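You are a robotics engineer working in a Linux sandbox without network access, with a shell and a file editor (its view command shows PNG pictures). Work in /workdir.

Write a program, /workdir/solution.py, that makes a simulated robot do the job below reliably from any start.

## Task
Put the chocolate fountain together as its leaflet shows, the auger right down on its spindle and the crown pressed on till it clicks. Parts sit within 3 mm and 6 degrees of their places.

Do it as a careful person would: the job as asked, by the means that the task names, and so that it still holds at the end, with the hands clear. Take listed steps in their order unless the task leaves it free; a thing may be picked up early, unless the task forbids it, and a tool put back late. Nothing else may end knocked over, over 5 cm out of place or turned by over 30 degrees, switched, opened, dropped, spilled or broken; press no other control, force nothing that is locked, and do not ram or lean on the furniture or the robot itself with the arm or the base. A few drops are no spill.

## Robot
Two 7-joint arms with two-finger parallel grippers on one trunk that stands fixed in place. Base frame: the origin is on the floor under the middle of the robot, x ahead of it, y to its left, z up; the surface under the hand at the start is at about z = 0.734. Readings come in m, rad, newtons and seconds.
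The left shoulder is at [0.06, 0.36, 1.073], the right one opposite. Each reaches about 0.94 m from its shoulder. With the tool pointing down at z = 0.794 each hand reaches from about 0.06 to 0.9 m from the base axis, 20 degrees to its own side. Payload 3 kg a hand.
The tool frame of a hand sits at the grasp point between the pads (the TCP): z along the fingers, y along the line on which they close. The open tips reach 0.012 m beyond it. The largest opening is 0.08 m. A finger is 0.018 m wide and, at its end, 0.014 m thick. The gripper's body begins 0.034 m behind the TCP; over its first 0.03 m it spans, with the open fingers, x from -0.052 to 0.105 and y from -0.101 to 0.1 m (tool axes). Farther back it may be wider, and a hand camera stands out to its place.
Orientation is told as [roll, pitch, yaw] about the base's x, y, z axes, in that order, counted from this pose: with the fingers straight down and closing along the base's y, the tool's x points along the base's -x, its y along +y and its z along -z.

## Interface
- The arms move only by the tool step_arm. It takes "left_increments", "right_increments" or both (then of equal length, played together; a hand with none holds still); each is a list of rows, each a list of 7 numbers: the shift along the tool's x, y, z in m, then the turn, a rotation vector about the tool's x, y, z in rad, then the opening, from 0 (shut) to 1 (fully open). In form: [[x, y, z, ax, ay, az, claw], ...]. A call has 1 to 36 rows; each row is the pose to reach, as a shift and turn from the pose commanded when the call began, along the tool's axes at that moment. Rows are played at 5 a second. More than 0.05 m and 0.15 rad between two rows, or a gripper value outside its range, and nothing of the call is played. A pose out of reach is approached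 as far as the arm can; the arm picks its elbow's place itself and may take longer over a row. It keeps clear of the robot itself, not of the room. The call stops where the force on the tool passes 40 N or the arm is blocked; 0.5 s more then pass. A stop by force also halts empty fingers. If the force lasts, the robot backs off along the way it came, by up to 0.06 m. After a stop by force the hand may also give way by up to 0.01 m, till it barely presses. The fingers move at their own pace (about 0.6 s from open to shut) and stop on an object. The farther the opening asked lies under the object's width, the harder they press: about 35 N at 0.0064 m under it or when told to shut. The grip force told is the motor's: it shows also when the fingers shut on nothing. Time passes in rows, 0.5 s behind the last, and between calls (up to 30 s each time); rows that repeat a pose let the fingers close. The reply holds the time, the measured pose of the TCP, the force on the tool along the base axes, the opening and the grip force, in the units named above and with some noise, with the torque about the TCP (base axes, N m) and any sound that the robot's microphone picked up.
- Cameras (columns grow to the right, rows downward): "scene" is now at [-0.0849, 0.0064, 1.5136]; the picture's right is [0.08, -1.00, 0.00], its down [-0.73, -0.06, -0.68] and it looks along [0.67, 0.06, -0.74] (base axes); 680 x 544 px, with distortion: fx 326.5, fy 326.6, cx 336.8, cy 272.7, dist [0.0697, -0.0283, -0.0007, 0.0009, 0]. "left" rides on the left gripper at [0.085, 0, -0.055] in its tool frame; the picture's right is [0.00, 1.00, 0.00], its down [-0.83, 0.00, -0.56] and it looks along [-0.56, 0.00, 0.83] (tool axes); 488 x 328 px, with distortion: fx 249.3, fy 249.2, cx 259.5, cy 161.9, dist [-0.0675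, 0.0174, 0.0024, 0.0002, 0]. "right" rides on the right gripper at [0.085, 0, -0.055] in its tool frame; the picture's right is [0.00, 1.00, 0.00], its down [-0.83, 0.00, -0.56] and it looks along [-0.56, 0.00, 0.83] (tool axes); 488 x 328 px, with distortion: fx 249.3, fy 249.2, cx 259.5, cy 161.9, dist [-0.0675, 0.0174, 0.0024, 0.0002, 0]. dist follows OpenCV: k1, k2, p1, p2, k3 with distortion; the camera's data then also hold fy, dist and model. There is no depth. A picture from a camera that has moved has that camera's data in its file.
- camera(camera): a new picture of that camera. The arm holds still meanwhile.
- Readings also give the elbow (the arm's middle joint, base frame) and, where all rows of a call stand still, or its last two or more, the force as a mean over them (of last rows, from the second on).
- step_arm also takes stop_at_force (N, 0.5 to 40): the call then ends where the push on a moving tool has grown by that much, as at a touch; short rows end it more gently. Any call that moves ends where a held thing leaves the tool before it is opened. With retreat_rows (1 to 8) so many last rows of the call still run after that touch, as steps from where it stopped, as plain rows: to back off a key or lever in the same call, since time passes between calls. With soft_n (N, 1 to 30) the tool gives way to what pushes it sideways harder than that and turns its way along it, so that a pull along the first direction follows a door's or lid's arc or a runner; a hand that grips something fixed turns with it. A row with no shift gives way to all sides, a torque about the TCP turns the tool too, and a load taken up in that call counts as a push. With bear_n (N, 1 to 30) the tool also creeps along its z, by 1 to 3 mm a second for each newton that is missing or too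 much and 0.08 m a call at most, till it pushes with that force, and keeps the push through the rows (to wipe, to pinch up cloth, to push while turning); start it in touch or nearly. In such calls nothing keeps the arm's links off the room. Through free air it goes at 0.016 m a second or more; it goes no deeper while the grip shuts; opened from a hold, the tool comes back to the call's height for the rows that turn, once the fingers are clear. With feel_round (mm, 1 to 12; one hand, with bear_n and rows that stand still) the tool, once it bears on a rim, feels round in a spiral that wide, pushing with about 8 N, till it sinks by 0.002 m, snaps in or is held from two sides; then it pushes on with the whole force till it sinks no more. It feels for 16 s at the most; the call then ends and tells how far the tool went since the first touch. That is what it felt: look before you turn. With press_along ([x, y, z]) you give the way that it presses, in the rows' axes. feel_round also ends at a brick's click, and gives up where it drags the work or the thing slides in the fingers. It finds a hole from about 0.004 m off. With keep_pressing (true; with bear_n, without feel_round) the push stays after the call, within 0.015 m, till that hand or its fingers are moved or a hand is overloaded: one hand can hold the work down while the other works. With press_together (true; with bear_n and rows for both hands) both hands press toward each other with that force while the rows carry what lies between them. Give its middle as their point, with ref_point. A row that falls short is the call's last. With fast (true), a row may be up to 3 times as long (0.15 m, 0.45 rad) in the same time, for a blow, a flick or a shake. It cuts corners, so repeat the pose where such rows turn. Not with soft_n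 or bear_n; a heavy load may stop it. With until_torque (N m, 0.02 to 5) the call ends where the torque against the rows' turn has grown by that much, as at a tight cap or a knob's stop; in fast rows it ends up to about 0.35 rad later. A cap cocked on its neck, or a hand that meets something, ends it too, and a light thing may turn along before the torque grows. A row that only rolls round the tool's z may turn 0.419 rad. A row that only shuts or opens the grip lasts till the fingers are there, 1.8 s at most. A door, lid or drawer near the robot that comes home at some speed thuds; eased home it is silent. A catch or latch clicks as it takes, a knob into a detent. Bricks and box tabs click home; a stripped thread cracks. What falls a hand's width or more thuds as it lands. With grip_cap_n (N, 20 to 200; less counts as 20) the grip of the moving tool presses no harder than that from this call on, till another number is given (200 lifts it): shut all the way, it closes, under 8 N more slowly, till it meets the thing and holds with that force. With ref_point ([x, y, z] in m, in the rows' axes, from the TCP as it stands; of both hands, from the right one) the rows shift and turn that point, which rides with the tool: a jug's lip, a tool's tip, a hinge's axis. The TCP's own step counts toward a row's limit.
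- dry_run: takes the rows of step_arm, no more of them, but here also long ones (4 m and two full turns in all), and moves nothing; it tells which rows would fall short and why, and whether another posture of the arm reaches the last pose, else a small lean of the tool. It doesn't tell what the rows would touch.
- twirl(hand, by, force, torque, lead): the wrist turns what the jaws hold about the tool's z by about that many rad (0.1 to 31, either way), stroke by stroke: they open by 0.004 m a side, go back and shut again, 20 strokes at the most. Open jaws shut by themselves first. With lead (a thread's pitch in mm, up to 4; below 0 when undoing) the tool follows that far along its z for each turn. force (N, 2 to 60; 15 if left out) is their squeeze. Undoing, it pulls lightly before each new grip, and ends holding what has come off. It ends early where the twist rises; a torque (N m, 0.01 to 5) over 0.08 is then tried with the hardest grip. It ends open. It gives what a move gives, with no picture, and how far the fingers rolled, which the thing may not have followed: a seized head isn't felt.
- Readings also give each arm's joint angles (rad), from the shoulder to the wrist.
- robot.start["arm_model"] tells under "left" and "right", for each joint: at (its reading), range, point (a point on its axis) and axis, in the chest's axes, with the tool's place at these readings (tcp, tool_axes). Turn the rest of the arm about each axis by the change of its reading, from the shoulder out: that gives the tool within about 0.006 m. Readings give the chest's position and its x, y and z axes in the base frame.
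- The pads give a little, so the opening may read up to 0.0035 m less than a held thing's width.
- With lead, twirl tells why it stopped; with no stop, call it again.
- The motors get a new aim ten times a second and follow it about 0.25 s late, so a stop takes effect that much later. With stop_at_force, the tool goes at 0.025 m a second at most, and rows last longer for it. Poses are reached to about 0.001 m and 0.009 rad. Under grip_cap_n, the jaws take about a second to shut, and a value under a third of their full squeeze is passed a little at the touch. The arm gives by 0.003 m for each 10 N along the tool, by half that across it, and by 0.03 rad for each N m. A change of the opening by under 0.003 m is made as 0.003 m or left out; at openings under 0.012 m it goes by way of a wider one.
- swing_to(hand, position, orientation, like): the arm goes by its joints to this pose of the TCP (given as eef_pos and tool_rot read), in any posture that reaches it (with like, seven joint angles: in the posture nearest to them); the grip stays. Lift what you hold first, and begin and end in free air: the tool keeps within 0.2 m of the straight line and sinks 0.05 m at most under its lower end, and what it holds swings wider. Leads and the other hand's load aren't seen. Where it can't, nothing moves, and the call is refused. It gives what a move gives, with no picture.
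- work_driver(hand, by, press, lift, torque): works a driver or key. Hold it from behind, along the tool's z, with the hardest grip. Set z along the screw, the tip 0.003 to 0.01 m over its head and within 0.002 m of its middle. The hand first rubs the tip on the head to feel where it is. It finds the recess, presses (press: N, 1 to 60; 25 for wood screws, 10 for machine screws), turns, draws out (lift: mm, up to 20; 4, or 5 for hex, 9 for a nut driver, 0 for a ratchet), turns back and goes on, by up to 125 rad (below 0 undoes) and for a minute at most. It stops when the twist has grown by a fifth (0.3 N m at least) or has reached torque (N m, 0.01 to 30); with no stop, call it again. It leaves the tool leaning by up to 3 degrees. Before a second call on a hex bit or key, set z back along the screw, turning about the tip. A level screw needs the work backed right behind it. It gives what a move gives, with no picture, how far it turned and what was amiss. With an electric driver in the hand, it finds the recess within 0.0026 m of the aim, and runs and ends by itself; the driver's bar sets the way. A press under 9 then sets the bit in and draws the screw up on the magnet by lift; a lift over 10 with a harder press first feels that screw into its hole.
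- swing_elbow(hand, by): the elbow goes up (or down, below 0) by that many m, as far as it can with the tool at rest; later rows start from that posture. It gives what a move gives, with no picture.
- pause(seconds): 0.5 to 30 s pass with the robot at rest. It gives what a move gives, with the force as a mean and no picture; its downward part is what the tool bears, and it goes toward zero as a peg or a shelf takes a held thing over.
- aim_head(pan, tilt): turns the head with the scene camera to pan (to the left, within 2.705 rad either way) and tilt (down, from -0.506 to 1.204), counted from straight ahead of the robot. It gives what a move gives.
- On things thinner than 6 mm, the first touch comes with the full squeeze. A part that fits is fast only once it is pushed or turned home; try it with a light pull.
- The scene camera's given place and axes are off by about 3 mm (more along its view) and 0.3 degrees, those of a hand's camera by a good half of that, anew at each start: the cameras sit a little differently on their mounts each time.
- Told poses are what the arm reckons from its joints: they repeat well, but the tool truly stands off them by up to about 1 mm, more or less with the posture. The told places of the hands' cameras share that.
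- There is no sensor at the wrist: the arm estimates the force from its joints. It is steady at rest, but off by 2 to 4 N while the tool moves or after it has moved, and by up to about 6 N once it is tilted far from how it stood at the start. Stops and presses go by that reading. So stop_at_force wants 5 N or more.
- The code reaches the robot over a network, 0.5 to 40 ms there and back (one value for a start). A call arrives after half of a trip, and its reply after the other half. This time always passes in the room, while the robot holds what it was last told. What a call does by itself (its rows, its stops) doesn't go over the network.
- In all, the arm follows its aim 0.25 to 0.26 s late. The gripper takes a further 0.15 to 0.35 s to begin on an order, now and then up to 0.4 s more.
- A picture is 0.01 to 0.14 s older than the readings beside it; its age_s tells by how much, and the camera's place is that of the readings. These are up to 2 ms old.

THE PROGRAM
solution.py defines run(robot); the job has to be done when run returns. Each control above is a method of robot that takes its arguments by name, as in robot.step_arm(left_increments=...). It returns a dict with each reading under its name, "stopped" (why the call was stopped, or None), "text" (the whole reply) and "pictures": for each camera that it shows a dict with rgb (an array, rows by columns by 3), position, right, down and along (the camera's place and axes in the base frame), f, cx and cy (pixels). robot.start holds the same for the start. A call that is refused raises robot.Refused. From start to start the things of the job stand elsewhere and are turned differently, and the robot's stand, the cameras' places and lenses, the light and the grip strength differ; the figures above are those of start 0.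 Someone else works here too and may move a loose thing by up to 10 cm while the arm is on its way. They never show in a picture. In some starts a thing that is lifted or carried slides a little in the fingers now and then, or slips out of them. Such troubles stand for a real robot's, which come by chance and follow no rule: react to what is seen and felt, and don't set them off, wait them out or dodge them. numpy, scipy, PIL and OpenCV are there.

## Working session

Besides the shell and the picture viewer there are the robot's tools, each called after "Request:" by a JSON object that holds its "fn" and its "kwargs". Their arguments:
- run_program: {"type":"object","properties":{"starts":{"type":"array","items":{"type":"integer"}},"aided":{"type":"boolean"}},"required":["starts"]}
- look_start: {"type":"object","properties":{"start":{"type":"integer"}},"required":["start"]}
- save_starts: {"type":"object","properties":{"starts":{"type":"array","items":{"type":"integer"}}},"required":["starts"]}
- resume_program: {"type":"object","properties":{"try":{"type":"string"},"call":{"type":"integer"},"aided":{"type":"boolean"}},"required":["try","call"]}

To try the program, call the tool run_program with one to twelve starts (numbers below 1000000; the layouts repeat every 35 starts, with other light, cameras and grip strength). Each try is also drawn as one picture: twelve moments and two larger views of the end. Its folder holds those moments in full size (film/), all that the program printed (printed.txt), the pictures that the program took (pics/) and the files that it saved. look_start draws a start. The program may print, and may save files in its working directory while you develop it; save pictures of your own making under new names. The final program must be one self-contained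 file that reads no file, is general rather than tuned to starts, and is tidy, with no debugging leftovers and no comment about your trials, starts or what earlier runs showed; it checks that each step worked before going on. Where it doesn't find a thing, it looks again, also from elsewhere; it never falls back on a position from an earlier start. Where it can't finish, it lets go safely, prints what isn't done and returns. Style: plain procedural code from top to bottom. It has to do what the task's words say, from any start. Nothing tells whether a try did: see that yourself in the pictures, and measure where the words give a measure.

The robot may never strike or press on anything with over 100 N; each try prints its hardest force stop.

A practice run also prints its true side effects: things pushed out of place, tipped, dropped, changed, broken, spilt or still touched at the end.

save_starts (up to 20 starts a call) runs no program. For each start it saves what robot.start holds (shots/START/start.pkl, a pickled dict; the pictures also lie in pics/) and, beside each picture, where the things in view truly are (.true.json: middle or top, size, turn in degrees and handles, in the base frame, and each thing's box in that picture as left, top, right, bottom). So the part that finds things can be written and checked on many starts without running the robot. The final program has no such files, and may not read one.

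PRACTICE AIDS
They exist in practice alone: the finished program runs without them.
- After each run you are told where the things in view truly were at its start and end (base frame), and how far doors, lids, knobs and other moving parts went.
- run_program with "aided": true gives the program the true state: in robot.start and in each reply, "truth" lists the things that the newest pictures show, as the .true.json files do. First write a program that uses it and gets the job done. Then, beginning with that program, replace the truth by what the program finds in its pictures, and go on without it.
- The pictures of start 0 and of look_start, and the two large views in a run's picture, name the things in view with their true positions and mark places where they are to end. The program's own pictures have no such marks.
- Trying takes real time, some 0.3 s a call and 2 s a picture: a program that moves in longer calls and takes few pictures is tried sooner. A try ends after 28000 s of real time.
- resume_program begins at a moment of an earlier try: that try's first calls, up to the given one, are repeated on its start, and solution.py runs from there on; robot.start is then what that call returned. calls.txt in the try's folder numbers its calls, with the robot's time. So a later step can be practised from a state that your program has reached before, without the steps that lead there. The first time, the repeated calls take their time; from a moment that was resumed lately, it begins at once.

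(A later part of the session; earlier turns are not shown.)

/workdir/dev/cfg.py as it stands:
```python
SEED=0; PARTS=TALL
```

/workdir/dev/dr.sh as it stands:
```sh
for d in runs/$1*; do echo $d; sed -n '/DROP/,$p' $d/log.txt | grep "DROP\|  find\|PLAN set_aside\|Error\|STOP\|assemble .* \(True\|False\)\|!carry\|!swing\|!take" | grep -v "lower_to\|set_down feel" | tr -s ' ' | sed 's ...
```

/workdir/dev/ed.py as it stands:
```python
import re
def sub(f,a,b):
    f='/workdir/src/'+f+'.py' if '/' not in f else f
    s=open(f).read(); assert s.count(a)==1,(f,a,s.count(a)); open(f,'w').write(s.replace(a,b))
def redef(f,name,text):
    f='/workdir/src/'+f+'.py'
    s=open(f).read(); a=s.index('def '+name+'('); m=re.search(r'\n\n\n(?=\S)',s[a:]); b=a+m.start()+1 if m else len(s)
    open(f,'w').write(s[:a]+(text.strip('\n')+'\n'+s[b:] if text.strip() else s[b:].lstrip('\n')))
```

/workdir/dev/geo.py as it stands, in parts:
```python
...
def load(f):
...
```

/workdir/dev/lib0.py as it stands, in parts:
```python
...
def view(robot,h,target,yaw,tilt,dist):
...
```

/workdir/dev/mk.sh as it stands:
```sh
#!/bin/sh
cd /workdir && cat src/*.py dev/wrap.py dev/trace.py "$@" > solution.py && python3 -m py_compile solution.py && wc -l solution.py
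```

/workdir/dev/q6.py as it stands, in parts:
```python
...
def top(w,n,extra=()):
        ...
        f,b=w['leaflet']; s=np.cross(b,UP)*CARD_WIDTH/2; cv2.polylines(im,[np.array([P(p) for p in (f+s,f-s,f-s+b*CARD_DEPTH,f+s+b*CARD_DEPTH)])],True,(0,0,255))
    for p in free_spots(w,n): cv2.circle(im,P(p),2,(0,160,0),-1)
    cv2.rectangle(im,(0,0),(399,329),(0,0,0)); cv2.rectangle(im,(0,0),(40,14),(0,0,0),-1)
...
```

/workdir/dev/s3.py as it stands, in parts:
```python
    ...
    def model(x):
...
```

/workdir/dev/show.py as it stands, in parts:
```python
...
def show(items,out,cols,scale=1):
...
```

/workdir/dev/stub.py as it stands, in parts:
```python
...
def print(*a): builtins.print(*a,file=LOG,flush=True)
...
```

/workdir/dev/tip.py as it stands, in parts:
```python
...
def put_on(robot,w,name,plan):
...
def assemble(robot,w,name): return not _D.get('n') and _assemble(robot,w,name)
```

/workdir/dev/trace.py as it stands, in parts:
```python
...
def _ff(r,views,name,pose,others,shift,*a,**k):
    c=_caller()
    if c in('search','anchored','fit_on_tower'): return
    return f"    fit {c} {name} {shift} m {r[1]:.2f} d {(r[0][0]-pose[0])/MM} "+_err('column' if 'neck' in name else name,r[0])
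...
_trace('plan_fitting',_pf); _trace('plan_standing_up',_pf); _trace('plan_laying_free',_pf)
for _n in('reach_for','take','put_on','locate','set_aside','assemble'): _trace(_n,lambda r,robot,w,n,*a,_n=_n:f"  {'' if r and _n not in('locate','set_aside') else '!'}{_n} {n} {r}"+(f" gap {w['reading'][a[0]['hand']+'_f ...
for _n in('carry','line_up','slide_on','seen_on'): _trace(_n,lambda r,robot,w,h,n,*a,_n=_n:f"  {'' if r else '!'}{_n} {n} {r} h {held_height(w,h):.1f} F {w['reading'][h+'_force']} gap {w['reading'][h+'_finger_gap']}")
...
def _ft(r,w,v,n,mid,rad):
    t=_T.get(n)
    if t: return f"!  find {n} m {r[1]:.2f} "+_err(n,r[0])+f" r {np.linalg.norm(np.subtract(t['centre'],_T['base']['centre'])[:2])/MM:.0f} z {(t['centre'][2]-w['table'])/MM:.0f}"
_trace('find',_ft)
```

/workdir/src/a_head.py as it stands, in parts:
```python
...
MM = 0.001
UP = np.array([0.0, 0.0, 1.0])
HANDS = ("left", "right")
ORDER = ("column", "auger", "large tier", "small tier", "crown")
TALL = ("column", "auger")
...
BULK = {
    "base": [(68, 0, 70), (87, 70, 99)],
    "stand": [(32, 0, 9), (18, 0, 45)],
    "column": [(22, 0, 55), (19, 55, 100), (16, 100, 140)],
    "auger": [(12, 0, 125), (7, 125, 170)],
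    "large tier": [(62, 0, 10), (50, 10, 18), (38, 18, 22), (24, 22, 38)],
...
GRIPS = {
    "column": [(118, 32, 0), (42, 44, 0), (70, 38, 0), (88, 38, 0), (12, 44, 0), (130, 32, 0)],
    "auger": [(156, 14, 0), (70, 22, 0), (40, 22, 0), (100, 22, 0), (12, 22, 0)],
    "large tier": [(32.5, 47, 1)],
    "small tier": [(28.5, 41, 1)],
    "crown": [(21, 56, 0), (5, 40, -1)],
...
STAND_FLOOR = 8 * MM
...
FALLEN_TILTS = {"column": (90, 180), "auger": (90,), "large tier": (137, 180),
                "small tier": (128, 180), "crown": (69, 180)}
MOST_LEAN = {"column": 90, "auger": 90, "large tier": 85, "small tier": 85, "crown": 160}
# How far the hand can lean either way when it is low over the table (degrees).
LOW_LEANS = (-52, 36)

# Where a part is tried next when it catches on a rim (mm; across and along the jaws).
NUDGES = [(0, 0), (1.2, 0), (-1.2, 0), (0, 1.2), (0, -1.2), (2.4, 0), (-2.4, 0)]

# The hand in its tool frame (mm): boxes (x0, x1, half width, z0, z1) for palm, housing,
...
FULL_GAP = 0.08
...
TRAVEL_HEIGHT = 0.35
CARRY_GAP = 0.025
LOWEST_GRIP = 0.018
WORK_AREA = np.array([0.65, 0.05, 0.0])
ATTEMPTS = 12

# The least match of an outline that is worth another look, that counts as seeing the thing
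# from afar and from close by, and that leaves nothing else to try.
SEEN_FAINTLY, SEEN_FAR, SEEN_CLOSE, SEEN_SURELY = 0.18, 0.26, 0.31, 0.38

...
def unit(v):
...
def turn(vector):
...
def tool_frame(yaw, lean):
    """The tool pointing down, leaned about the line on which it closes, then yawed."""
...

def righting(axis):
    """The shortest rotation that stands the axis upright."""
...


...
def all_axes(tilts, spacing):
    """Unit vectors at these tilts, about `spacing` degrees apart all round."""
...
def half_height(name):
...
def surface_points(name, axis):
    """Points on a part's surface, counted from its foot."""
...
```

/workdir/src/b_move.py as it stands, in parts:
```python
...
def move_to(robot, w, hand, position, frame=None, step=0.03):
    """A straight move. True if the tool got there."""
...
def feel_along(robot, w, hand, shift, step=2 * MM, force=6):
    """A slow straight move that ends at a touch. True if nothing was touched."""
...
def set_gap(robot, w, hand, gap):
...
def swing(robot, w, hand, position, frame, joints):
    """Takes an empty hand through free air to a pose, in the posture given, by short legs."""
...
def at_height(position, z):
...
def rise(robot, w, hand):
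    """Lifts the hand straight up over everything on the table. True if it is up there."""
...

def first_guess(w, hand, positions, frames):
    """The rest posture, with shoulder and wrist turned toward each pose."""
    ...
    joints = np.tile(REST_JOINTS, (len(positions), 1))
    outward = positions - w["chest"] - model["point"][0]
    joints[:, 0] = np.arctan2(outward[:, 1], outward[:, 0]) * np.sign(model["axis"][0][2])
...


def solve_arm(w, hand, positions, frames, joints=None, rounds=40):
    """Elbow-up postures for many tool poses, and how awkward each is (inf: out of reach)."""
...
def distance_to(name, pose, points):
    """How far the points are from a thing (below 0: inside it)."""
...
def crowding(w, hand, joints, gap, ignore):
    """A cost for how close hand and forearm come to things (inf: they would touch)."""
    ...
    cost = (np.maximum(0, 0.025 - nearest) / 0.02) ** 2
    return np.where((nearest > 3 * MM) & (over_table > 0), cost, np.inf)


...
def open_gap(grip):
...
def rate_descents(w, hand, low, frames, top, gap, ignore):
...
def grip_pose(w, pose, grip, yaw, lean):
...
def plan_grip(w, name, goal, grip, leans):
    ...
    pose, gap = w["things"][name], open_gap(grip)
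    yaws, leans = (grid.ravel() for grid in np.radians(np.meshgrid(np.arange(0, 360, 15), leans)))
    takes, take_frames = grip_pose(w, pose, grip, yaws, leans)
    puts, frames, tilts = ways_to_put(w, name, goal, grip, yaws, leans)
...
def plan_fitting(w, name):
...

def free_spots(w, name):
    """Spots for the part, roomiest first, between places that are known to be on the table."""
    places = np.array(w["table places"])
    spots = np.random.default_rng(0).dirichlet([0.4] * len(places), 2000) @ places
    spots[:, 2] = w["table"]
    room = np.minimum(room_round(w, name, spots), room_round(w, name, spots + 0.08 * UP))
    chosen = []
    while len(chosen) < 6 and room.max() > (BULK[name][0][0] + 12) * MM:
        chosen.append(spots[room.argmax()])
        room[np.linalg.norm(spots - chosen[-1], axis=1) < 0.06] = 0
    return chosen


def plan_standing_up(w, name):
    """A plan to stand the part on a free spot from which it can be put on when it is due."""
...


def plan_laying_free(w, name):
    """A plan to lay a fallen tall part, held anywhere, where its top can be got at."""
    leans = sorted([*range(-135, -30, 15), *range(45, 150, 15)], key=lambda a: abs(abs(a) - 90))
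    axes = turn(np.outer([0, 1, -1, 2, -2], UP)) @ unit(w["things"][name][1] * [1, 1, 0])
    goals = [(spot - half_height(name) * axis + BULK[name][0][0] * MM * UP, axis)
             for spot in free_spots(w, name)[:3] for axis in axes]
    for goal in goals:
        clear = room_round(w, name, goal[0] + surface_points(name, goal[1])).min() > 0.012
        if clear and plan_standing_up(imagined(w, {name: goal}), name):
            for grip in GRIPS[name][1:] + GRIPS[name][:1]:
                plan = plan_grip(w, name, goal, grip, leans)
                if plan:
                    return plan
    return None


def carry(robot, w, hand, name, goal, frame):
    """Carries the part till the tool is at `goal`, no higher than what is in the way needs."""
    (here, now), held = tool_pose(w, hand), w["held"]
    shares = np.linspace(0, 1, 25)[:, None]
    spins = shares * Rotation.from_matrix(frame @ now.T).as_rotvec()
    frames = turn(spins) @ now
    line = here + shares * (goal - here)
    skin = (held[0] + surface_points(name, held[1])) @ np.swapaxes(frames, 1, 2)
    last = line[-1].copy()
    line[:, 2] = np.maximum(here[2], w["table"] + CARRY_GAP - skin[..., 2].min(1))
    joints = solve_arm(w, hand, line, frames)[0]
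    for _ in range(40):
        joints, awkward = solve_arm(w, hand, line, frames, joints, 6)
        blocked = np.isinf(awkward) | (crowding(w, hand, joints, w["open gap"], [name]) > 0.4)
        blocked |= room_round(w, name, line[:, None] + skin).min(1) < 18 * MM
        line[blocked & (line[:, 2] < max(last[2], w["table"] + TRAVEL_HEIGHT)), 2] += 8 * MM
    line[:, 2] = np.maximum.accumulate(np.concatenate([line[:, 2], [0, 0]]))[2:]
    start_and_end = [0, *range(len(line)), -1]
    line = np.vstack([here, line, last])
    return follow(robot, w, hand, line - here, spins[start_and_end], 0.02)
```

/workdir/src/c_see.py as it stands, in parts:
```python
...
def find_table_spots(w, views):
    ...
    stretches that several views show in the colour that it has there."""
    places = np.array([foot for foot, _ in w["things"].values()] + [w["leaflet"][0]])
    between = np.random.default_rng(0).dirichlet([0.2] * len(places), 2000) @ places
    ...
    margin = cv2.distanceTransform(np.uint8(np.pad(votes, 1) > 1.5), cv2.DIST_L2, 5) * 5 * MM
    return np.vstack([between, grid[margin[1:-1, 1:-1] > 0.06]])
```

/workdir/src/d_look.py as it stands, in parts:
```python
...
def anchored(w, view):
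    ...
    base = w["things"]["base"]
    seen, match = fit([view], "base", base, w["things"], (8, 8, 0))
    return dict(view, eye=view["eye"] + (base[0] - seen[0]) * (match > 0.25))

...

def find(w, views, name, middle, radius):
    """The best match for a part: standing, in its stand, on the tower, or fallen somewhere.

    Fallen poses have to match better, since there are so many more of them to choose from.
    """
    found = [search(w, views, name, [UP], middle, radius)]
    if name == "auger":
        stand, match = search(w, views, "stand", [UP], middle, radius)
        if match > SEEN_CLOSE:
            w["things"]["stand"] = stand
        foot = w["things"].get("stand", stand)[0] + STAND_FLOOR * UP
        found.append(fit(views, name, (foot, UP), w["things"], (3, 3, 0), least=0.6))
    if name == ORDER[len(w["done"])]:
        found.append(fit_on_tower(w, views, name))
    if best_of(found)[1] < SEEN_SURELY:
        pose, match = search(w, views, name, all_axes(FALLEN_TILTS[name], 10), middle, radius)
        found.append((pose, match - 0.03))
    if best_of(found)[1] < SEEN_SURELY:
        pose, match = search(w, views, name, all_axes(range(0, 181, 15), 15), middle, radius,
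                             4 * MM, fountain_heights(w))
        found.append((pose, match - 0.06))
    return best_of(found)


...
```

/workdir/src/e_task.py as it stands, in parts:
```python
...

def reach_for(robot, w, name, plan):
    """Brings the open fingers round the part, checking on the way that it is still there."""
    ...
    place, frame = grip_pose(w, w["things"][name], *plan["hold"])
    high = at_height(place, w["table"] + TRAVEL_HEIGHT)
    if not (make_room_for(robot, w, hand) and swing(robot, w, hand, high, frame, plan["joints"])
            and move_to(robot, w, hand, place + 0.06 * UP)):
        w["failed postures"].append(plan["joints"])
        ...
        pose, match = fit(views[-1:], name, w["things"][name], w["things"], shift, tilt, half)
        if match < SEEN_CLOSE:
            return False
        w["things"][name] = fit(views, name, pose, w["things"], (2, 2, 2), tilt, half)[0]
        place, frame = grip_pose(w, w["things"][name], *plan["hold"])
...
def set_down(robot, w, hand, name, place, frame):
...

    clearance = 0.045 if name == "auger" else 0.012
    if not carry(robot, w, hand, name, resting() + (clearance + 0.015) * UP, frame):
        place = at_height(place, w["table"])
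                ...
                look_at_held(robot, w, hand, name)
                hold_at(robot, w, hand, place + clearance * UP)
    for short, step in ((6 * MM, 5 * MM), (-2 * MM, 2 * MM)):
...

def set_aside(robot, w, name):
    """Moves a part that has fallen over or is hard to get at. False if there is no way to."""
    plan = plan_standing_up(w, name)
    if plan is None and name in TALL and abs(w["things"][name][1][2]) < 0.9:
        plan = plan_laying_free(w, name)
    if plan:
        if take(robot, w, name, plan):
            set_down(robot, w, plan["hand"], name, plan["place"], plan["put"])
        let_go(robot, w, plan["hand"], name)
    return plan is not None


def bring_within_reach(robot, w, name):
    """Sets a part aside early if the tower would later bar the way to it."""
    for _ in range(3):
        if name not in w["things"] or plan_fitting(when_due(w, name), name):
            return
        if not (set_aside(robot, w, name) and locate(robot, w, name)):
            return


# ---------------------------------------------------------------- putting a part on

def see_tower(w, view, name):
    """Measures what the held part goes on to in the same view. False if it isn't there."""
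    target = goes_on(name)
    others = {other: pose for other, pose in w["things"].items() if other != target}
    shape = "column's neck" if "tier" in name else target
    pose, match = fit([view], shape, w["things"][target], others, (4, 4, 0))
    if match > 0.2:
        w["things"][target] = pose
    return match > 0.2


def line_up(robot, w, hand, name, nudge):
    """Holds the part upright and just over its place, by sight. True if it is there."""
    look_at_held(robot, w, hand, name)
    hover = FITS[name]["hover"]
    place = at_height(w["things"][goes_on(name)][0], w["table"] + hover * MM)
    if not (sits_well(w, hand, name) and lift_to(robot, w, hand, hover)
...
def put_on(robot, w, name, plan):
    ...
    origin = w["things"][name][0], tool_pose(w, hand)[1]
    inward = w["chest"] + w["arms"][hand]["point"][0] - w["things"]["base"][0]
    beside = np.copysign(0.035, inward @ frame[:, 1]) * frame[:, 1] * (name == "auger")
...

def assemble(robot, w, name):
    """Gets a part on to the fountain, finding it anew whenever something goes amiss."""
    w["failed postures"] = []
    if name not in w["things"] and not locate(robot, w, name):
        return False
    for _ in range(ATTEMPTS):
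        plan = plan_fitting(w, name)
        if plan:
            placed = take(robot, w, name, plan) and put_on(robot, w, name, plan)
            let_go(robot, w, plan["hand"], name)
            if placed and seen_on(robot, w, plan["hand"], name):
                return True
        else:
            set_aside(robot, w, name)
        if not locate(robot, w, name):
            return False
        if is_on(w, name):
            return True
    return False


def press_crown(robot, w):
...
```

View /tmp/a.png

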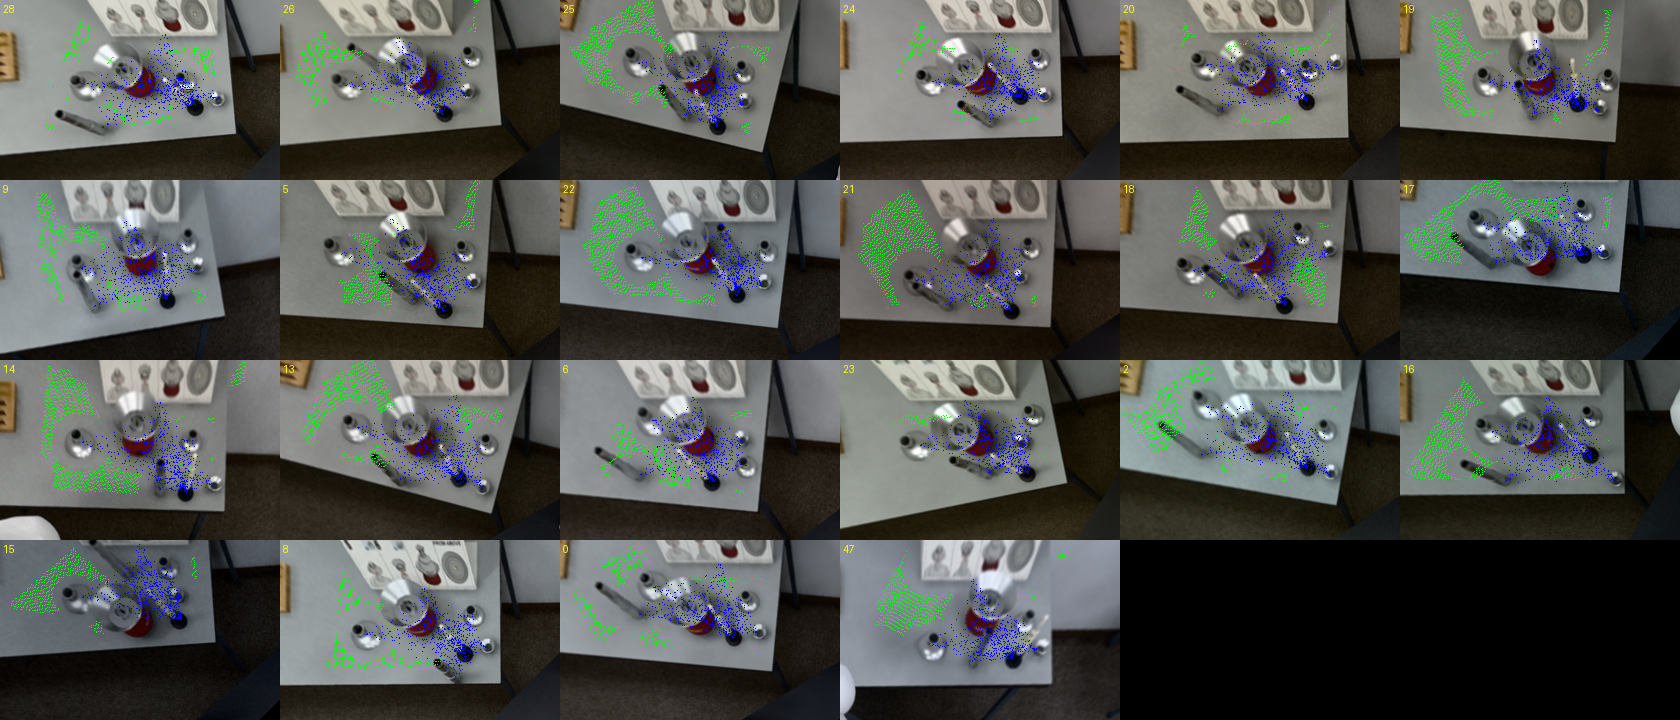

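```bash
cd /workdir && python3 - <<'E'
import sys; sys.path.insert(0,'dev')
from ed import *
sub('c_see','''    return np.vstack([between, grid[margin[1:-1, 1:-1] > 0.06]])''','''    nearby = (np.linalg.norm(grid - grid[90, 90], axis=2) < 0.38) & ((grid - card) @ back < 0)
    return np.vstack([between, grid[nearby & (margin[1:-1, 1:-1] > 0.06)]])''')
sub('c_see','''    places = np.array([foot for foot, _ in w["things"].values()] + [w["leaflet"][0]])''','''    card, back = w["leaflet"]
    places = np.array([card] + [foot for foot, _ in w["things"].values()])''')
sub('b_move','(over_table > 0)','(over_table > 2.5 * MM)')
redef('b_move','free_spots','''def free_spots(w, name):
    """A few spots on the table for the part; the roomy ones that are easy to reach come first."""
    spots = w["table spots"]
    room = np.minimum(room_round(w, name, spots), room_round(w, name, spots + 0.08 * UP))
    reach = np.min([np.linalg.norm(spots - shoulder(w, hand), axis=1) for hand in HANDS], 0)
    merit = np.minimum(room, 0.11) - 0.6 * np.maximum(reach - 0.8, 0) - 0.03 * reach
    merit[room < (BULK[name][0][0] + 12) * MM] = -np.inf
    chosen = []
    while len(chosen) < 6 and np.isfinite(merit.max()):
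        chosen.append(at_height(spots[merit.argmax()], w["table"]))
        merit[np.linalg.norm(spots - chosen[-1], axis=1) < 0.08] = -np.inf
    return chosen
''')
redef('b_move','plan_standing_up','''def can_take(w, name, grip, leans):
    """Whether either hand can get its fingers round the part at this grip."""
    pose = w["things"][name]
    takes, frames = grip_pose(w, pose, grip, *yaws_and_leans(leans))
    return any(np.isfinite(rate_descents(w, hand, takes, frames, w["table"] + TRAVEL_HEIGHT,
                                         open_gap(grip), in_the_way_anyhow(w, name, pose[0]))[1]).any()
               for hand in HANDS)


def plan_standing_up(w, name):
    """A plan to stand the part on a free spot from which it can be put on when it is due."""
    leans = sorted((lean for lean in range(-160, 161, 10) if abs(lean) <= MOST_LEAN[name]), key=abs)
    grips = [grip for grip in GRIPS[name][:1 if name in TALL else None]
             if can_take(w, name, grip, leans)]
    for spot in free_spots(w, name):
        for grip in grips:
            plan = plan_grip(w, name, (spot, UP), grip, leans)
            if plan and plan_fitting(imagined(when_due(w, name), {name: (spot, UP)}), name):
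                return plan
    return None
''')
redef('b_move','plan_laying_free','''def plan_laying_free(w, name):
    """A plan to lay a fallen tall part, held anywhere, where its top can be got at."""
    grips = [grip for grip in GRIPS[name][1:] + GRIPS[name][:1]
             if can_take(w, name, grip, ACROSS_LEANS)]
    half = half_height(name)
    goals = [(spot - half * axis + BULK[name][0][0] * MM * UP, axis)
             for spot in free_spots(w, name) for axis in all_axes([90], 35)]
    goals = [goal for goal in goals if clearance(w, name, goal) > 0.012]
    goals.sort(key=lambda goal: -min(room_round(w, name, goal[0] + 2 * half * goal[1]), 0.1))
    for goal in goals[:30]:
        plan = next(filter(None, (plan_grip(w, name, goal, grip, ACROSS_LEANS)
                                  for grip in grips[:2])), None)
        if plan and plan_standing_up(imagined(w, {name: goal}), name):
            return plan
    return None


def plan_push(w, name):
    """A plan to push a part that no hand can take to where it has the most room."""
    foot, axis = w["things"][name]
    middle, skin = foot + half_height(name) * axis, foot + surface_points(name, axis)
    faces = unit(np.outer([1, -1], axis * [1, 1, 0])) if name in TALL else all_axes([90], 45)
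    pushes = [(middle + (((skin - middle) @ face).min() - PUSH_GAP) * face, turn(slant * UP) @ face)
              for face in faces for slant in ((0, 0.7, -0.7) if name in TALL else (0,))]
    frames = tool_frame(*yaws_and_leans((0, 20, -20, 35, -35)))
    best = None
    for start, way in pushes:
        pushed = (foot + PUSH * way, axis)
        off_spots = np.linalg.norm((w["table spots"] - middle - PUSH * way)[:, :2], axis=1).min()
        if off_spots > 0.03 or clearance(w, name, pushed) < min(clearance(w, name, (foot, axis)), 0) - MM:
            continue
        ends = [at_height(start + far * way, w["table"] + 0.02) for far in (0, PUSH + PUSH_GAP / 2)]
        gain = 60 * np.mean(np.minimum(room_round(w, name, skin + PUSH * way + 0.06 * UP), 0.11))
        for hand in HANDS:
            places = [np.tile(end, (len(frames), 1)) for end in ends]
            joints, cost = rate_descents(w, hand, places[0], frames, w["table"] + TRAVEL_HEIGHT, 0, [])
            last, awkward = solve_arm(w, hand, places[1], frames)
            cost += awkward + crowding(w, hand, last, 0, [name]) - 4 * gain
            k = cost.argmin()
            if np.isfinite(cost[k]) and (best is None or cost[k] < best["cost"]):
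                best = dict(cost=cost[k], hand=hand, joints=joints[k], frame=frames[k], ends=ends)
    return best
''')
sub('b_move','''def free_spots(''','''def clearance(w, name, pose):
    return room_round(w, name, pose[0] + surface_points(name, pose[1])).min()


def free_spots(''')
sub('b_move','''def first_guess(''','''def shoulder(w, hand):
    return w["chest"] + w["arms"][hand]["point"][0]


def first_guess(''')
sub('b_move','outward = positions - w["chest"] - model["point"][0]','outward = positions - shoulder(w, hand)')
sub('e_task','inward = w["chest"] + w["arms"][hand]["point"][0] - w','inward = shoulder(w, hand) - w')
sub('b_move','''    yaws, leans = (grid.ravel() for grid in np.radians(np.meshgrid(np.arange(0, 360, 15), leans)))
''','''    yaws, leans = yaws_and_leans(leans)
''')
sub('a_head','''def righting(''','''def yaws_and_leans(leans):
    """Every pairing of the leans (degrees) with yaws all round, as two arrays in rad."""
    return np.radians(np.meshgrid(np.arange(0, 360, 15), leans)).reshape(2, -1)


def righting(''')
sub('a_head','''LOW_LEANS = (-52, 36)
''','''LOW_LEANS = (-52, 36)

# The leans with which a lying tall part can be held anywhere along it, best first.
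ACROSS_LEANS = [side * lean for lean in (90, 75, 105, 60, 120, 45, 135) for side in (-1, 1)]
''')
sub('a_head','''LOWEST_GRIP = 0.018
''','''LOWEST_GRIP = 0.019
PUSH, PUSH_GAP = 0.06, 0.026
''')
sub('e_task','''    clearance = 0.045 if name == "auger" else 0.012
    if not carry(robot, w, hand, name, resting() + (clearance + 0.015) * UP, frame):''','''    hover = 0.045 if name == "auger" else 0.012
    if not carry(robot, w, hand, name, resting() + (hover + 0.015) * UP, frame):''')
sub('e_task','place + clearance * UP','place + hover * UP')
E
python3 dev/w3.py >/dev/null; cat > dev/q5.py <<'E'
from load import *
import copy
W2=pickle.load(open('dev/worlds2.pkl','rb'))
def lying(s,n,rng):
    w=when_due(dict(W2[s],**{'failed postures':[]}),n); home=w['things'][n][0]
    while 1:
        a=rng.uniform(0,6.28); ax=np.array([np.cos(a),np.sin(a),0]); m=home*.8+w['things']['base'][0]*.2+rng.normal(size=3)*.05
        f=at_height(m-ax*half_height(n),w['table']+(.022 if n=='column' else .012))
        if clearance(w,n,(f,ax))<0: continue
        d=np.cross(ax,UP)*rng.choice([-1,1])*.003
        for k in range(int(rng.exponential(20))):
            if clearance(w,n,(f+d,ax))>0: f=f+d
        if np.linalg.norm((w['table spots']-f-ax*half_height(n))[:,:2],axis=1).min()<.06: break
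    w['things'][n]=(f,ax); return w
if __name__=='__main__':
  n=sys.argv[1]; rng=np.random.default_rng(int(sys.argv[2])); t0=time.time()
  for s in sorted(W2):
    w=lying(s,n,rng); r=''
    for k in range(3):
        r+='S' if plan_standing_up(w,n) else 'L' if plan_laying_free(w,n) else '-'
        if r[-1]!='-': break
        p=plan_push(w,n)
        if not p: break
        r=r[:-1]+'p'; w['things'][n]=(w['things'][n][0]+PUSH*unit(p['ends'][1]-p['ends'][0]),w['things'][n][1])
    print(f'{s}:{r}',end=' ',flush=True)
  print(n,round(time.time()-t0))
E
(timeout 560 python3 dev/q5.py auger 1 > /tmp/c1.txt 2>&1 &) ; timeout 560 python3 dev/q5.py column 1; timeout 250 python3 dev/q5.py column 2; cat /tmp/c1.txt
```

```text
0:S 2:S 5:L 6:S 8:L 9:L 12:S 13:S 14:S 15:L 16:pL 17:L 18:L 19:pL 20:L 21:S 22:pS 23:- 24:L 25:- 26:- 28:L column 92
0:S 2:L 5:pL 6:S 8:S 9:S 12:S 13:L 14:S 15:S 16:- 17:S 18:L 19:S 20:S 21:S 22:S 23:p- 24:S 25:S 26:p- 28:S column 101
0:L 2:L 5:S 6:pS 8:S 9:L 12:L 13:S 14:L 15:L 16:S 17:L 18:L 19:L 20:- 21:L 22:S 23:S 24:S 25:S 26:- 28:S auger 76
```

```bash
cd /workdir && cat > dev/q7.py <<'E'
from q5 import *
from q6 import top
I=[]
for n,seed,bad in (('column',1,(23,25,26)),('column',2,(16,23,26)),('auger',1,(20,26))):
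  rng=np.random.default_rng(seed)
  for s in sorted(W2):
    w=lying(s,n,rng)
    if s in bad:
        im=top(w,n)
        for p in w['table spots']: cv2.circle(im,(int(200-p[1]*330),int(330-(p[0]-.2)*330)),0,(150,200,150))
        I.append((im,f'{s}',0)); print(s,n,[int(can_take(w,n,g,ACROSS_LEANS)) for g in GRIPS[n]])
show(I,'/tmp/a.png',4)
E
python3 dev/q7.py
```

```text
23 column [0, 0, 0, 0, 0, 0]
25 column [0, 0, 0, 0, 0, 0]
26 column [0, 0, 0, 0, 0, 0]
16 column [0, 0, 0, 0, 0, 0]
23 column [0, 1, 0, 0, 1, 0]
26 column [0, 0, 0, 0, 0, 0]
20 auger [0, 0, 0, 0, 0]
26 auger [0, 0, 0, 0, 0]
```

View /tmp/a.png

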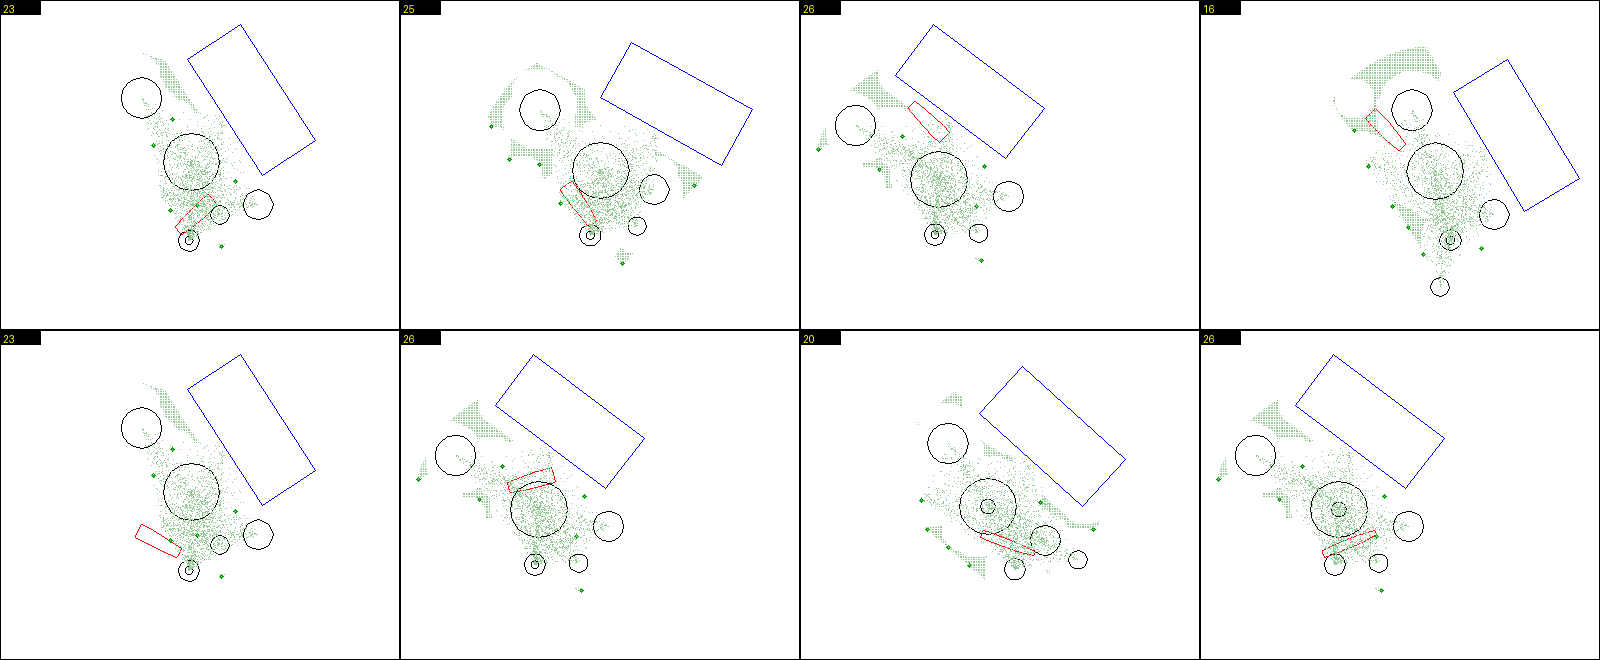

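```bash
cd /workdir && python3 - <<'E'
import sys; sys.path.insert(0,'dev')
from ed import *
redef('d_look','find','''def find(w, views, name, middle, radius):
    """Matches for a part, best first: standing, in its stand, on the tower, or fallen somewhere.

    Fallen poses have to match better, since there are so many more of them to choose from.
    """
    found = [search(w, views, name, [UP], middle, radius)]
    if name == "auger":
        stand, match = search(w, views, "stand", [UP], middle, radius)
        if match > SEEN_CLOSE:
            w["things"]["stand"] = stand
        foot = w["things"].get("stand", stand)[0] + STAND_FLOOR * UP
        found.append(fit(views, name, (foot, UP), w["things"], (3, 3, 0), least=0.6))
    if name == ORDER[len(w["done"])]:
        found.append(fit_on_tower(w, views, name))
    if best_of(found)[1] < SEEN_SURELY:
        pose, match = search(w, views, name, all_axes(FALLEN_TILTS[name], 6), middle, radius)
        found.append((pose, match - 0.03))
    if best_of(found)[1] < SEEN_SURELY:
        pose, match = search(w, views, name, all_axes(range(0, 181, 15), 15), middle, radius,
                             4 * MM, fountain_heights(w))
        found.append((pose, match - 0.06))
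    return sorted(found, key=lambda pose_and_match: -pose_and_match[1])
''')
redef('d_look','locate','''def look_again(robot, w, target, distance, views):
    """The views so far and one more of the place."""
    return views + [anchored(w, view) for view in look_down_at(robot, w, target, distance, views)]


def locate(robot, w, name):
    """Looks for a part where it was last, then round the base, and checks what it finds with a
    closer view from elsewhere. True if the part was found."""
    base = w["things"]["base"][0]
    last = at_height(w["things"].pop(name, (base, UP))[0], w["table"])
    side = np.cross(UP, w["leaflet"][1])
    checked = [(None, SEEN_AGAIN)]
    for middle in [last] + [base + aside * side for aside in (0.2, -0.2, 0, 0.42, -0.42)]:
        views = look_again(robot, w, middle, 0.45, look_again(robot, w, middle, 0.45, []))
        for pose, match in find(w, views, name, middle, 0.3)[:2] if views else []:
            if match > SEEN_FAINTLY and best_of(checked)[1] < SEEN_FAR:
                place = pose[0] + half_height(name) * pose[1]
                closer = look_again(robot, w, place, 0.35, views)
                pose, match = find(w, closer, name, place, 0.03)[0]
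                alone = fit(closer[-1:], name, pose, w["things"], (3, 3, 0), least=0.25)[1]
                checked.append((pose, min(match, alone)))
        if best_of(checked)[1] > SEEN_FAR:
            break
    if best_of(checked)[0]:
        w["things"][name] = best_of(checked)[0]
    return name in w["things"]
''')
sub('a_head','''# The least match of an outline that is worth another look, that counts as seeing the thing
# from afar and from close by, and that leaves nothing else to try.
SEEN_FAINTLY, SEEN_FAR, SEEN_CLOSE, SEEN_SURELY = 0.18, 0.26, 0.31, 0.38''','''# The least match of an outline that is worth another look, that will do when nothing better
# shows, that counts as seeing the thing from afar and from close by, and that leaves no doubt.
SEEN_FAINTLY, SEEN_AGAIN, SEEN_FAR, SEEN_CLOSE, SEEN_SURELY = 0.18, 0.22, 0.26, 0.31, 0.38''')
sub('d_look','''w["things"], (8, 8, 0))
    return dict(view, eye=view["eye"] + (base[0] - seen[0]) * (match > 0.25))''','''w["things"], (8, 8, 0), least=0.4)
    return dict(view, eye=view["eye"] + (base[0] - seen[0]) * (match > SEEN_FAR))''')
sub('e_task','''        if match < SEEN_CLOSE:
            return False
        w["things"][name] = fit(views''','''        if any(tilt) and len(views) == 1:
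            pose, match = best_of([(pose, match), fit_fallen(views, name, pose, w["things"])])
        if match < SEEN_CLOSE:
            return False
        w["things"][name] = fit(views''')
redef('e_task','set_aside','''def set_aside(robot, w, name):
    """Moves a part that has fallen over or is hard to get at. False if no hand can take it."""
    plan = plan_standing_up(w, name)
    if plan is None and name in TALL and abs(w["things"][name][1][2]) < 0.9:
        plan = plan_laying_free(w, name)
    if plan:
        if take(robot, w, name, plan):
            set_down(robot, w, plan["hand"], name, plan["place"], plan["put"])
        let_go(robot, w, plan["hand"], name)
    return plan is not None


def push_free(robot, w, name):
    """Pushes a part a little way over the table with shut fingers. False if there is no way to."""
    plan = plan_push(w, name)
    if plan:
        hand, (start, end) = plan["hand"], plan["ends"]
        if come_over(robot, w, plan, start, plan["frame"]):
            set_gap(robot, w, hand, 0)
            if move_to(robot, w, hand, start + 0.05 * UP):
                if feel_along(robot, w, hand, -0.05 * UP, 4 * MM, 8):
                    feel_along(robot, w, hand, end - start, 3 * MM, 10)
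                    move_to(robot, w, hand, start, step=0.01)
            rise(robot, w, hand)
            set_gap(robot, w, hand, FULL_GAP)
    return plan is not None


def clear_the_way(robot, w, name):
    """Sets aside a later part that stands close to this one. False if there is none."""
    foot, axis = w["things"][name]
    skin = foot + surface_points(name, axis)
    for other in ORDER[ORDER.index(name) + 1:]:
        if other in w["things"] and distance_to(other, w["things"][other], skin).min() < 0.04:
            if set_aside(robot, w, other):
                locate(robot, w, other)
                return True
    return False
''')
sub('e_task','''def reach_for(''','''def come_over(robot, w, plan, place, frame):
    """Brings the plan's hand high over a place, in the plan's posture."""
    hand, high = plan["hand"], at_height(place, w["table"] + TRAVEL_HEIGHT)
    return make_room_for(robot, w, hand) and swing(robot, w, hand, high, frame, plan["joints"])


def reach_for(''')
sub('e_task','''    high = at_height(place, w["table"] + TRAVEL_HEIGHT)
    if not (make_room_for(robot, w, hand) and swing(robot, w, hand, high, frame, plan["joints"])
            and move_to(robot, w, hand, place + 0.06 * UP)):''','''    if not (come_over(robot, w, plan, place, frame) and move_to(robot, w, hand, place + 0.06 * UP)):''')
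sub('e_task','''    high = at_height(place, w["table"] + TRAVEL_HEIGHT)
    if make_room_for(robot, w, hand) and swing(robot, w, hand, high, frame, plan["joints"]):''','''    if come_over(robot, w, plan, place, frame):''')
redef('e_task','assemble','''def assemble(robot, w, name):
    """Gets a part on to the fountain, finding it anew whenever something goes amiss."""
    w["failed postures"], stuck = [], 0
    if name not in w["things"] and not locate(robot, w, name):
        return False
    for _ in range(ATTEMPTS):
        plan = plan_fitting(w, name)
        if plan:
            placed = take(robot, w, name, plan) and put_on(robot, w, name, plan)
            let_go(robot, w, plan["hand"], name)
            if placed and seen_on(robot, w, plan["hand"], name):
                return True
        elif not (set_aside(robot, w, name) or push_free(robot, w, name)
                  or clear_the_way(robot, w, name)):
            stuck += 1
        if stuck == 3 or not locate(robot, w, name):
            return False
        if is_on(w, name):
            return True
    return False
''')
redef('b_move','plan_push','''def ways_to_push(w, name):
    """Fingertip paths that push a part lying on the table toward free room, and that room."""
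    foot, axis = w["things"][name]
    middle, skin = foot + half_height(name) * axis, foot + surface_points(name, axis)
    if middle[2] > w["table"] + 0.04:
        return []
    faces = unit(np.outer([1, -1], axis * [1, 1, 0])) if name in TALL else all_axes([90], 45)
    pushes = []
    for face in faces:
        start = middle + (((skin - middle) @ face).min() - PUSH_GAP) * face
        start[2] = w["table"] + LOWEST_GRIP + MM
        for way in turn(np.outer([0, 0.7, -0.7] if name in TALL else [0], UP)) @ face:
            aside = np.linalg.norm((w["table spots"] - middle - PUSH * way)[:, :2], axis=1).min()
            if aside < 0.03 and clearance(w, name, (foot + PUSH * way, axis)) > -3 * MM:
                room = np.minimum(room_round(w, name, skin + PUSH * way + 0.06 * UP), 0.11).mean()
                pushes.append((start, start + (PUSH + PUSH_GAP / 2) * way, room))
    return pushes


def plan_push(w, name):
    """The best hand, tool pose and path to push a part that no hand can take."""
    frames = tool_frame(*yaws_and_leans((0, 20, -20, 35, -35)))
    each, top = np.ones((len(frames), 1)), w["table"] + TRAVEL_HEIGHT
    best = None
    for start, end, room in ways_to_push(w, name):
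        for hand in HANDS:
            joints, cost = rate_descents(w, hand, each * start, frames, top, 0, [])
            last, awkward = solve_arm(w, hand, each * end, frames)
            cost += awkward + crowding(w, hand, last, 0, [name]) - 200 * room
            k = cost.argmin()
            if np.isfinite(cost[k]) and (best is None or cost[k] < best["cost"]):
                best = dict(cost=cost[k], hand=hand, joints=joints[k], frame=frames[k],
                            ends=(start, end))
    return best
''')
sub('/workdir/dev/trace.py',"'locate','set_aside','assemble'): _trace","'locate','set_aside','assemble','push_free','clear_the_way'): _trace")
sub('/workdir/dev/trace.py',"not in('locate','set_aside')","not in('locate','set_aside','push_free','clear_the_way')")
sub('/workdir/dev/trace.py',"    t=_T.get(n)\n    if t: return","    t=_T.get(n); r=r[0]\n    if t: return")
sub('/workdir/dev/trace.py',"('search','anchored','fit_on_tower')","('search','anchored','fit_on_tower') or c=='fit_fallen' and len(views)>1")
E
sed -i 's/\\|!take"/\\|!take\\|push_free\\|clear_the"/' dev/dr.sh
echo "SEED=1; PARTS=TALL" > dev/cfg.py; sh dev/mk.sh dev/cfg.py dev/tip.py
```

```text
1555 solution.py
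```

Request:
{"fn": "run_program", "kwargs": {"starts": [19,25,26,28,1,5,27,32], "aided": true}}

```text
start 19: the program ran to its end; ended at 340 s after 196 calls; force stops 0; side effects: none; picture: runs/016_start19/film.png
truly, at the start (base frame, m): fountain base middle [0.66, 0.119, 0.784], turned -108.0 degrees; fountain column middle [0.529, 0.172, 0.805], turned -76.0 degrees; fountain auger middle [0.542, -0.015, 0.828], turned -111.0 degrees; large fountain tier middle [0.686, 0.325, 0.754], turned 107.0 degrees; small fountain tier middle [0.614, -0.147, 0.752], turned 49.0 degrees; fountain crown middle [0.502, -0.099, 0.746], turned -142.0 degrees; auger stand middle [0.542, -0.015, 0.758], turned -111.0 degrees
truly, at the end (base frame, m): fountain base middle [0.66, 0.119, 0.784], turned -108.0 degrees; fountain column middle [0.661, 0.119, 0.871], turned -76.0 degrees; fountain auger middle [0.66, 0.118, 0.886], turned 13.0 degrees; large fountain tier middle [0.686, 0.325, 0.754], turned 107.0 degrees; small fountain tier middle [0.614, -0.147, 0.752], turned 49.0 degrees; fountain crown middle [0.502, -0.099, 0.746], turned -142.0 degrees
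Not done: these parts are not on the fountain: large tier, small tier, crown

start 25: the program ran to its end; ended at 380 s after 141 calls; force stops 0; side effects: none; picture: runs/016_start25/film.png
truly, at the start (base frame, m): fountain base middle [0.683, -0.002, 0.783], turned 136.0 degrees; fountain column middle [0.586, 0.122, 0.804], turned -17.0 degrees; fountain auger middle [0.487, 0.029, 0.827], turned -144.0 degrees; large fountain tier middle [0.866, 0.182, 0.753], turned 137.0 degrees; small fountain tier middle [0.625, -0.164, 0.751], turned -132.0 degrees; fountain crown middle [0.514, -0.113, 0.745], turned 51.0 degrees; auger stand middle [0.487, 0.029, 0.757], turned -144.0 degrees; fountain leaflet middle [0.886, -0.232, 0.867], turned -119.0 degrees
truly, at the end (base frame, m): fountain base middle [0.683, -0.002, 0.783], turned 136.0 degrees; fountain column middle [0.683, -0.002, 0.87], turned 60.0 degrees; fountain auger middle [0.487, 0.029, 0.827], turned -144.0 degrees; large fountain tier middle [0.866, 0.182, 0.753], turned 137.0 degrees; small fountain tier middle [0.625, -0.164, 0.751], turned -132.0 degrees; fountain crown middle [0.514, -0.113, 0.745], turned 51.0 degrees
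Not done: these parts are not on the fountain: auger, large tier, small tier, crown

start 26: the program ran to its end; ended at 238 s after 126 calls; force stops 0; side effects: none; picture: runs/016_start26/film.png
truly, at the start (base frame, m): fountain base middle [0.656, 0.185, 0.787], turned -122.0 degrees; fountain column middle [0.749, 0.277, 0.808], turned 49.0 degrees; fountain auger middle [0.489, 0.197, 0.831], turned -115.0 degrees; large fountain tier middle [0.82, 0.438, 0.757], turned -169.0 degrees; small fountain tier middle [0.605, -0.026, 0.755], turned 131.0 degrees; fountain crown middle [0.493, 0.065, 0.749], turned 62.0 degrees; auger stand middle [0.489, 0.197, 0.761], turned -115.0 degrees
truly, at the end (base frame, m): fountain base middle [0.656, 0.185, 0.787], turned -122.0 degrees; fountain column middle [0.656, 0.184, 0.874], turned 34.0 degrees; fountain auger middle [0.656, 0.185, 0.889], turned -110.0 degrees; large fountain tier middle [0.82, 0.438, 0.757], turned -169.0 degrees; small fountain tier middle [0.605, -0.026, 0.755], turned 131.0 degrees; fountain crown middle [0.493, 0.065, 0.749], turned 62.0 degrees
Not done: these parts are not on the fountain: large tier, small tier, crown

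start 28: the program ran to its end; ended at 126 s after 83 calls; force stops 0; side effects: none; picture: runs/016_start28/film.png
truly, at the start (base frame, m): fountain base middle [0.729, 0.093, 0.777], turned -30.0 degrees; fountain column middle [0.708, 0.336, 0.798], turned 58.0 degrees; fountain auger middle [0.497, 0.016, 0.821], turned -133.0 degrees; large fountain tier middle [0.877, 0.249, 0.747], turned 93.0 degrees; small fountain tier middle [0.597, -0.033, 0.745], turned -153.0 degrees; fountain crown middle [0.446, -0.07, 0.739], turned 136.0 degrees; auger stand middle [0.497, 0.016, 0.751], turned -133.0 degrees; fountain leaflet middle [0.848, -0.181, 0.861], turned -137.0 degrees
truly, at the end (base frame, m): fountain base middle [0.729, 0.093, 0.777], turned -30.0 degrees; fountain column middle [0.729, 0.092, 0.864], turned 45.0 degrees; fountain auger middle [0.497, 0.016, 0.821], turned -133.0 degrees; large fountain tier middle [0.877, 0.249, 0.747], turned 93.0 degrees; small fountain tier middle [0.597, -0.033, 0.745], turned -153.0 degrees; fountain crown middle [0.446, -0.07, 0.739], turned 136.0 degrees
Not done: these parts are not on the fountain: auger, large tier, small tier, crown

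start 1: the program ran to its end; ended at 176 s after 88 calls; force stops 0; side effects: none; picture: runs/016_start1/film.png
truly, at the start (base frame, m): fountain base middle [0.663, 0.092, 0.769], turned -109.0 degrees; fountain column middle [0.597, 0.257, 0.79], turned -123.0 degrees; fountain auger middle [0.585, -0.064, 0.813], turned -117.0 degrees; large fountain tier middle [0.799, 0.329, 0.739], turned -174.0 degrees; small fountain tier middle [0.71, -0.101, 0.737], turned -3.0 degrees; fountain crown middle [0.487, -0.131, 0.731], turned 169.0 degrees; auger stand middle [0.585, -0.064, 0.743], turned -117.0 degrees
truly, at the end (base frame, m): fountain base middle [0.663, 0.092, 0.769], turned -109.0 degrees; fountain column middle [0.663, 0.093, 0.856], turned -1.0 degrees; fountain auger middle [0.585, -0.064, 0.813], turned -117.0 degrees; large fountain tier middle [0.799, 0.329, 0.739], turned -174.0 degrees; small fountain tier middle [0.71, -0.101, 0.737], turned -3.0 degrees; fountain crown middle [0.487, -0.131, 0.731], turned 169.0 degrees
Not done: these parts are not on the fountain: auger, large tier, small tier, crown

start 5: the program ran to its end; ended at 472 s after 195 calls; force stops 0; side effects: none; picture: runs/016_start5/film.png
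truly, at the start (base frame, m): fountain base middle [0.705, 0.084, 0.787], turned 63.0 degrees; fountain column middle [0.588, 0.203, 0.808], turned -147.0 degrees; fountain auger middle [0.479, 0.126, 0.831], turned -131.0 degrees; large fountain tier middle [0.911, 0.332, 0.757], turned -19.0 degrees; small fountain tier middle [0.622, -0.075, 0.755], turned 67.0 degrees; fountain crown middle [0.496, -0.037, 0.749], turned -178.0 degrees; auger stand middle [0.479, 0.126, 0.761], turned -131.0 degrees
truly, at the end (base frame, m): fountain base middle [0.705, 0.084, 0.787], turned 63.0 degrees; fountain column middle [0.705, 0.084, 0.874], turned -147.0 degrees; fountain auger middle [0.705, 0.084, 0.889], turned 127.0 degrees; large fountain tier middle [0.911, 0.332, 0.757], turned -19.0 degrees; small fountain tier middle [0.622, -0.075, 0.755], turned 67.0 degrees; fountain crown middle [0.496, -0.037, 0.749], turned -178.0 degrees
Not done: these parts are not on the fountain: large tier, small tier, crown

start 27: the program ran to its end; ended at 671 s after 188 calls; force stops 0; side effects: fountain auger on the floor; picture: runs/016_start27/film.png
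truly, at the start (base frame, m): fountain base middle [0.693, 0.115, 0.779], turned -29.0 degrees; fountain column middle [0.759, 0.256, 0.8], turned -4.0 degrees; fountain auger middle [0.551, 0.021, 0.823], turned -106.0 degrees; large fountain tier middle [0.909, 0.244, 0.749], turned -50.0 degrees; small fountain tier middle [0.699, -0.15, 0.747], turned 160.0 degrees; fountain crown middle [0.569, -0.11, 0.741], turned -131.0 degrees; auger stand middle [0.551, 0.021, 0.752], turned -106.0 degrees
truly, at the end (base frame, m): fountain base middle [0.693, 0.115, 0.779], turned -29.0 degrees; fountain column middle [0.693, 0.115, 0.866], turned -18.0 degrees; fountain auger middle [0.431, 0.27, 0.012], turned 118.0 degrees; large fountain tier middle [0.909, 0.244, 0.749], turned -50.0 degrees; small fountain tier middle [0.699, -0.15, 0.747], turned 160.0 degrees; fountain crown middle [0.569, -0.11, 0.741], turned -131.0 degrees
Not done: these parts are not on the fountain: auger, large tier, small tier, crown

start 32: the program ran to its end; ended at 271 s after 118 calls; force stops 0; side effects: none; picture: runs/016_start32/film.png
truly, at the start (base frame, m): fountain base middle [0.693, 0.267, 0.774], turned 148.0 degrees; fountain column middle [0.553, 0.365, 0.795], turned -28.0 degrees; fountain auger middle [0.504, 0.252, 0.818], turned -138.0 degrees; large fountain tier middle [0.728, 0.513, 0.744], turned -164.0 degrees; small fountain tier middle [0.405, 0.115, 0.742], turned -132.0 degrees; fountain crown middle [0.573, 0.096, 0.736], turned 0.0 degrees; auger stand middle [0.504, 0.252, 0.748], turned -138.0 degrees
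truly, at the end (base frame, m): fountain base middle [0.693, 0.267, 0.774], turned 148.0 degrees; fountain column middle [0.693, 0.267, 0.861], turned -41.0 degrees; fountain auger middle [0.504, 0.252, 0.818], turned -138.0 degrees; large fountain tier middle [0.728, 0.513, 0.744], turned -164.0 degrees; small fountain tier middle [0.405, 0.115, 0.742], turned -132.0 degrees; fountain crown middle [0.573, 0.096, 0.736], turned 0.0 degrees
Not done: these parts are not on the fountain: auger, large tier, small tier, crown
```

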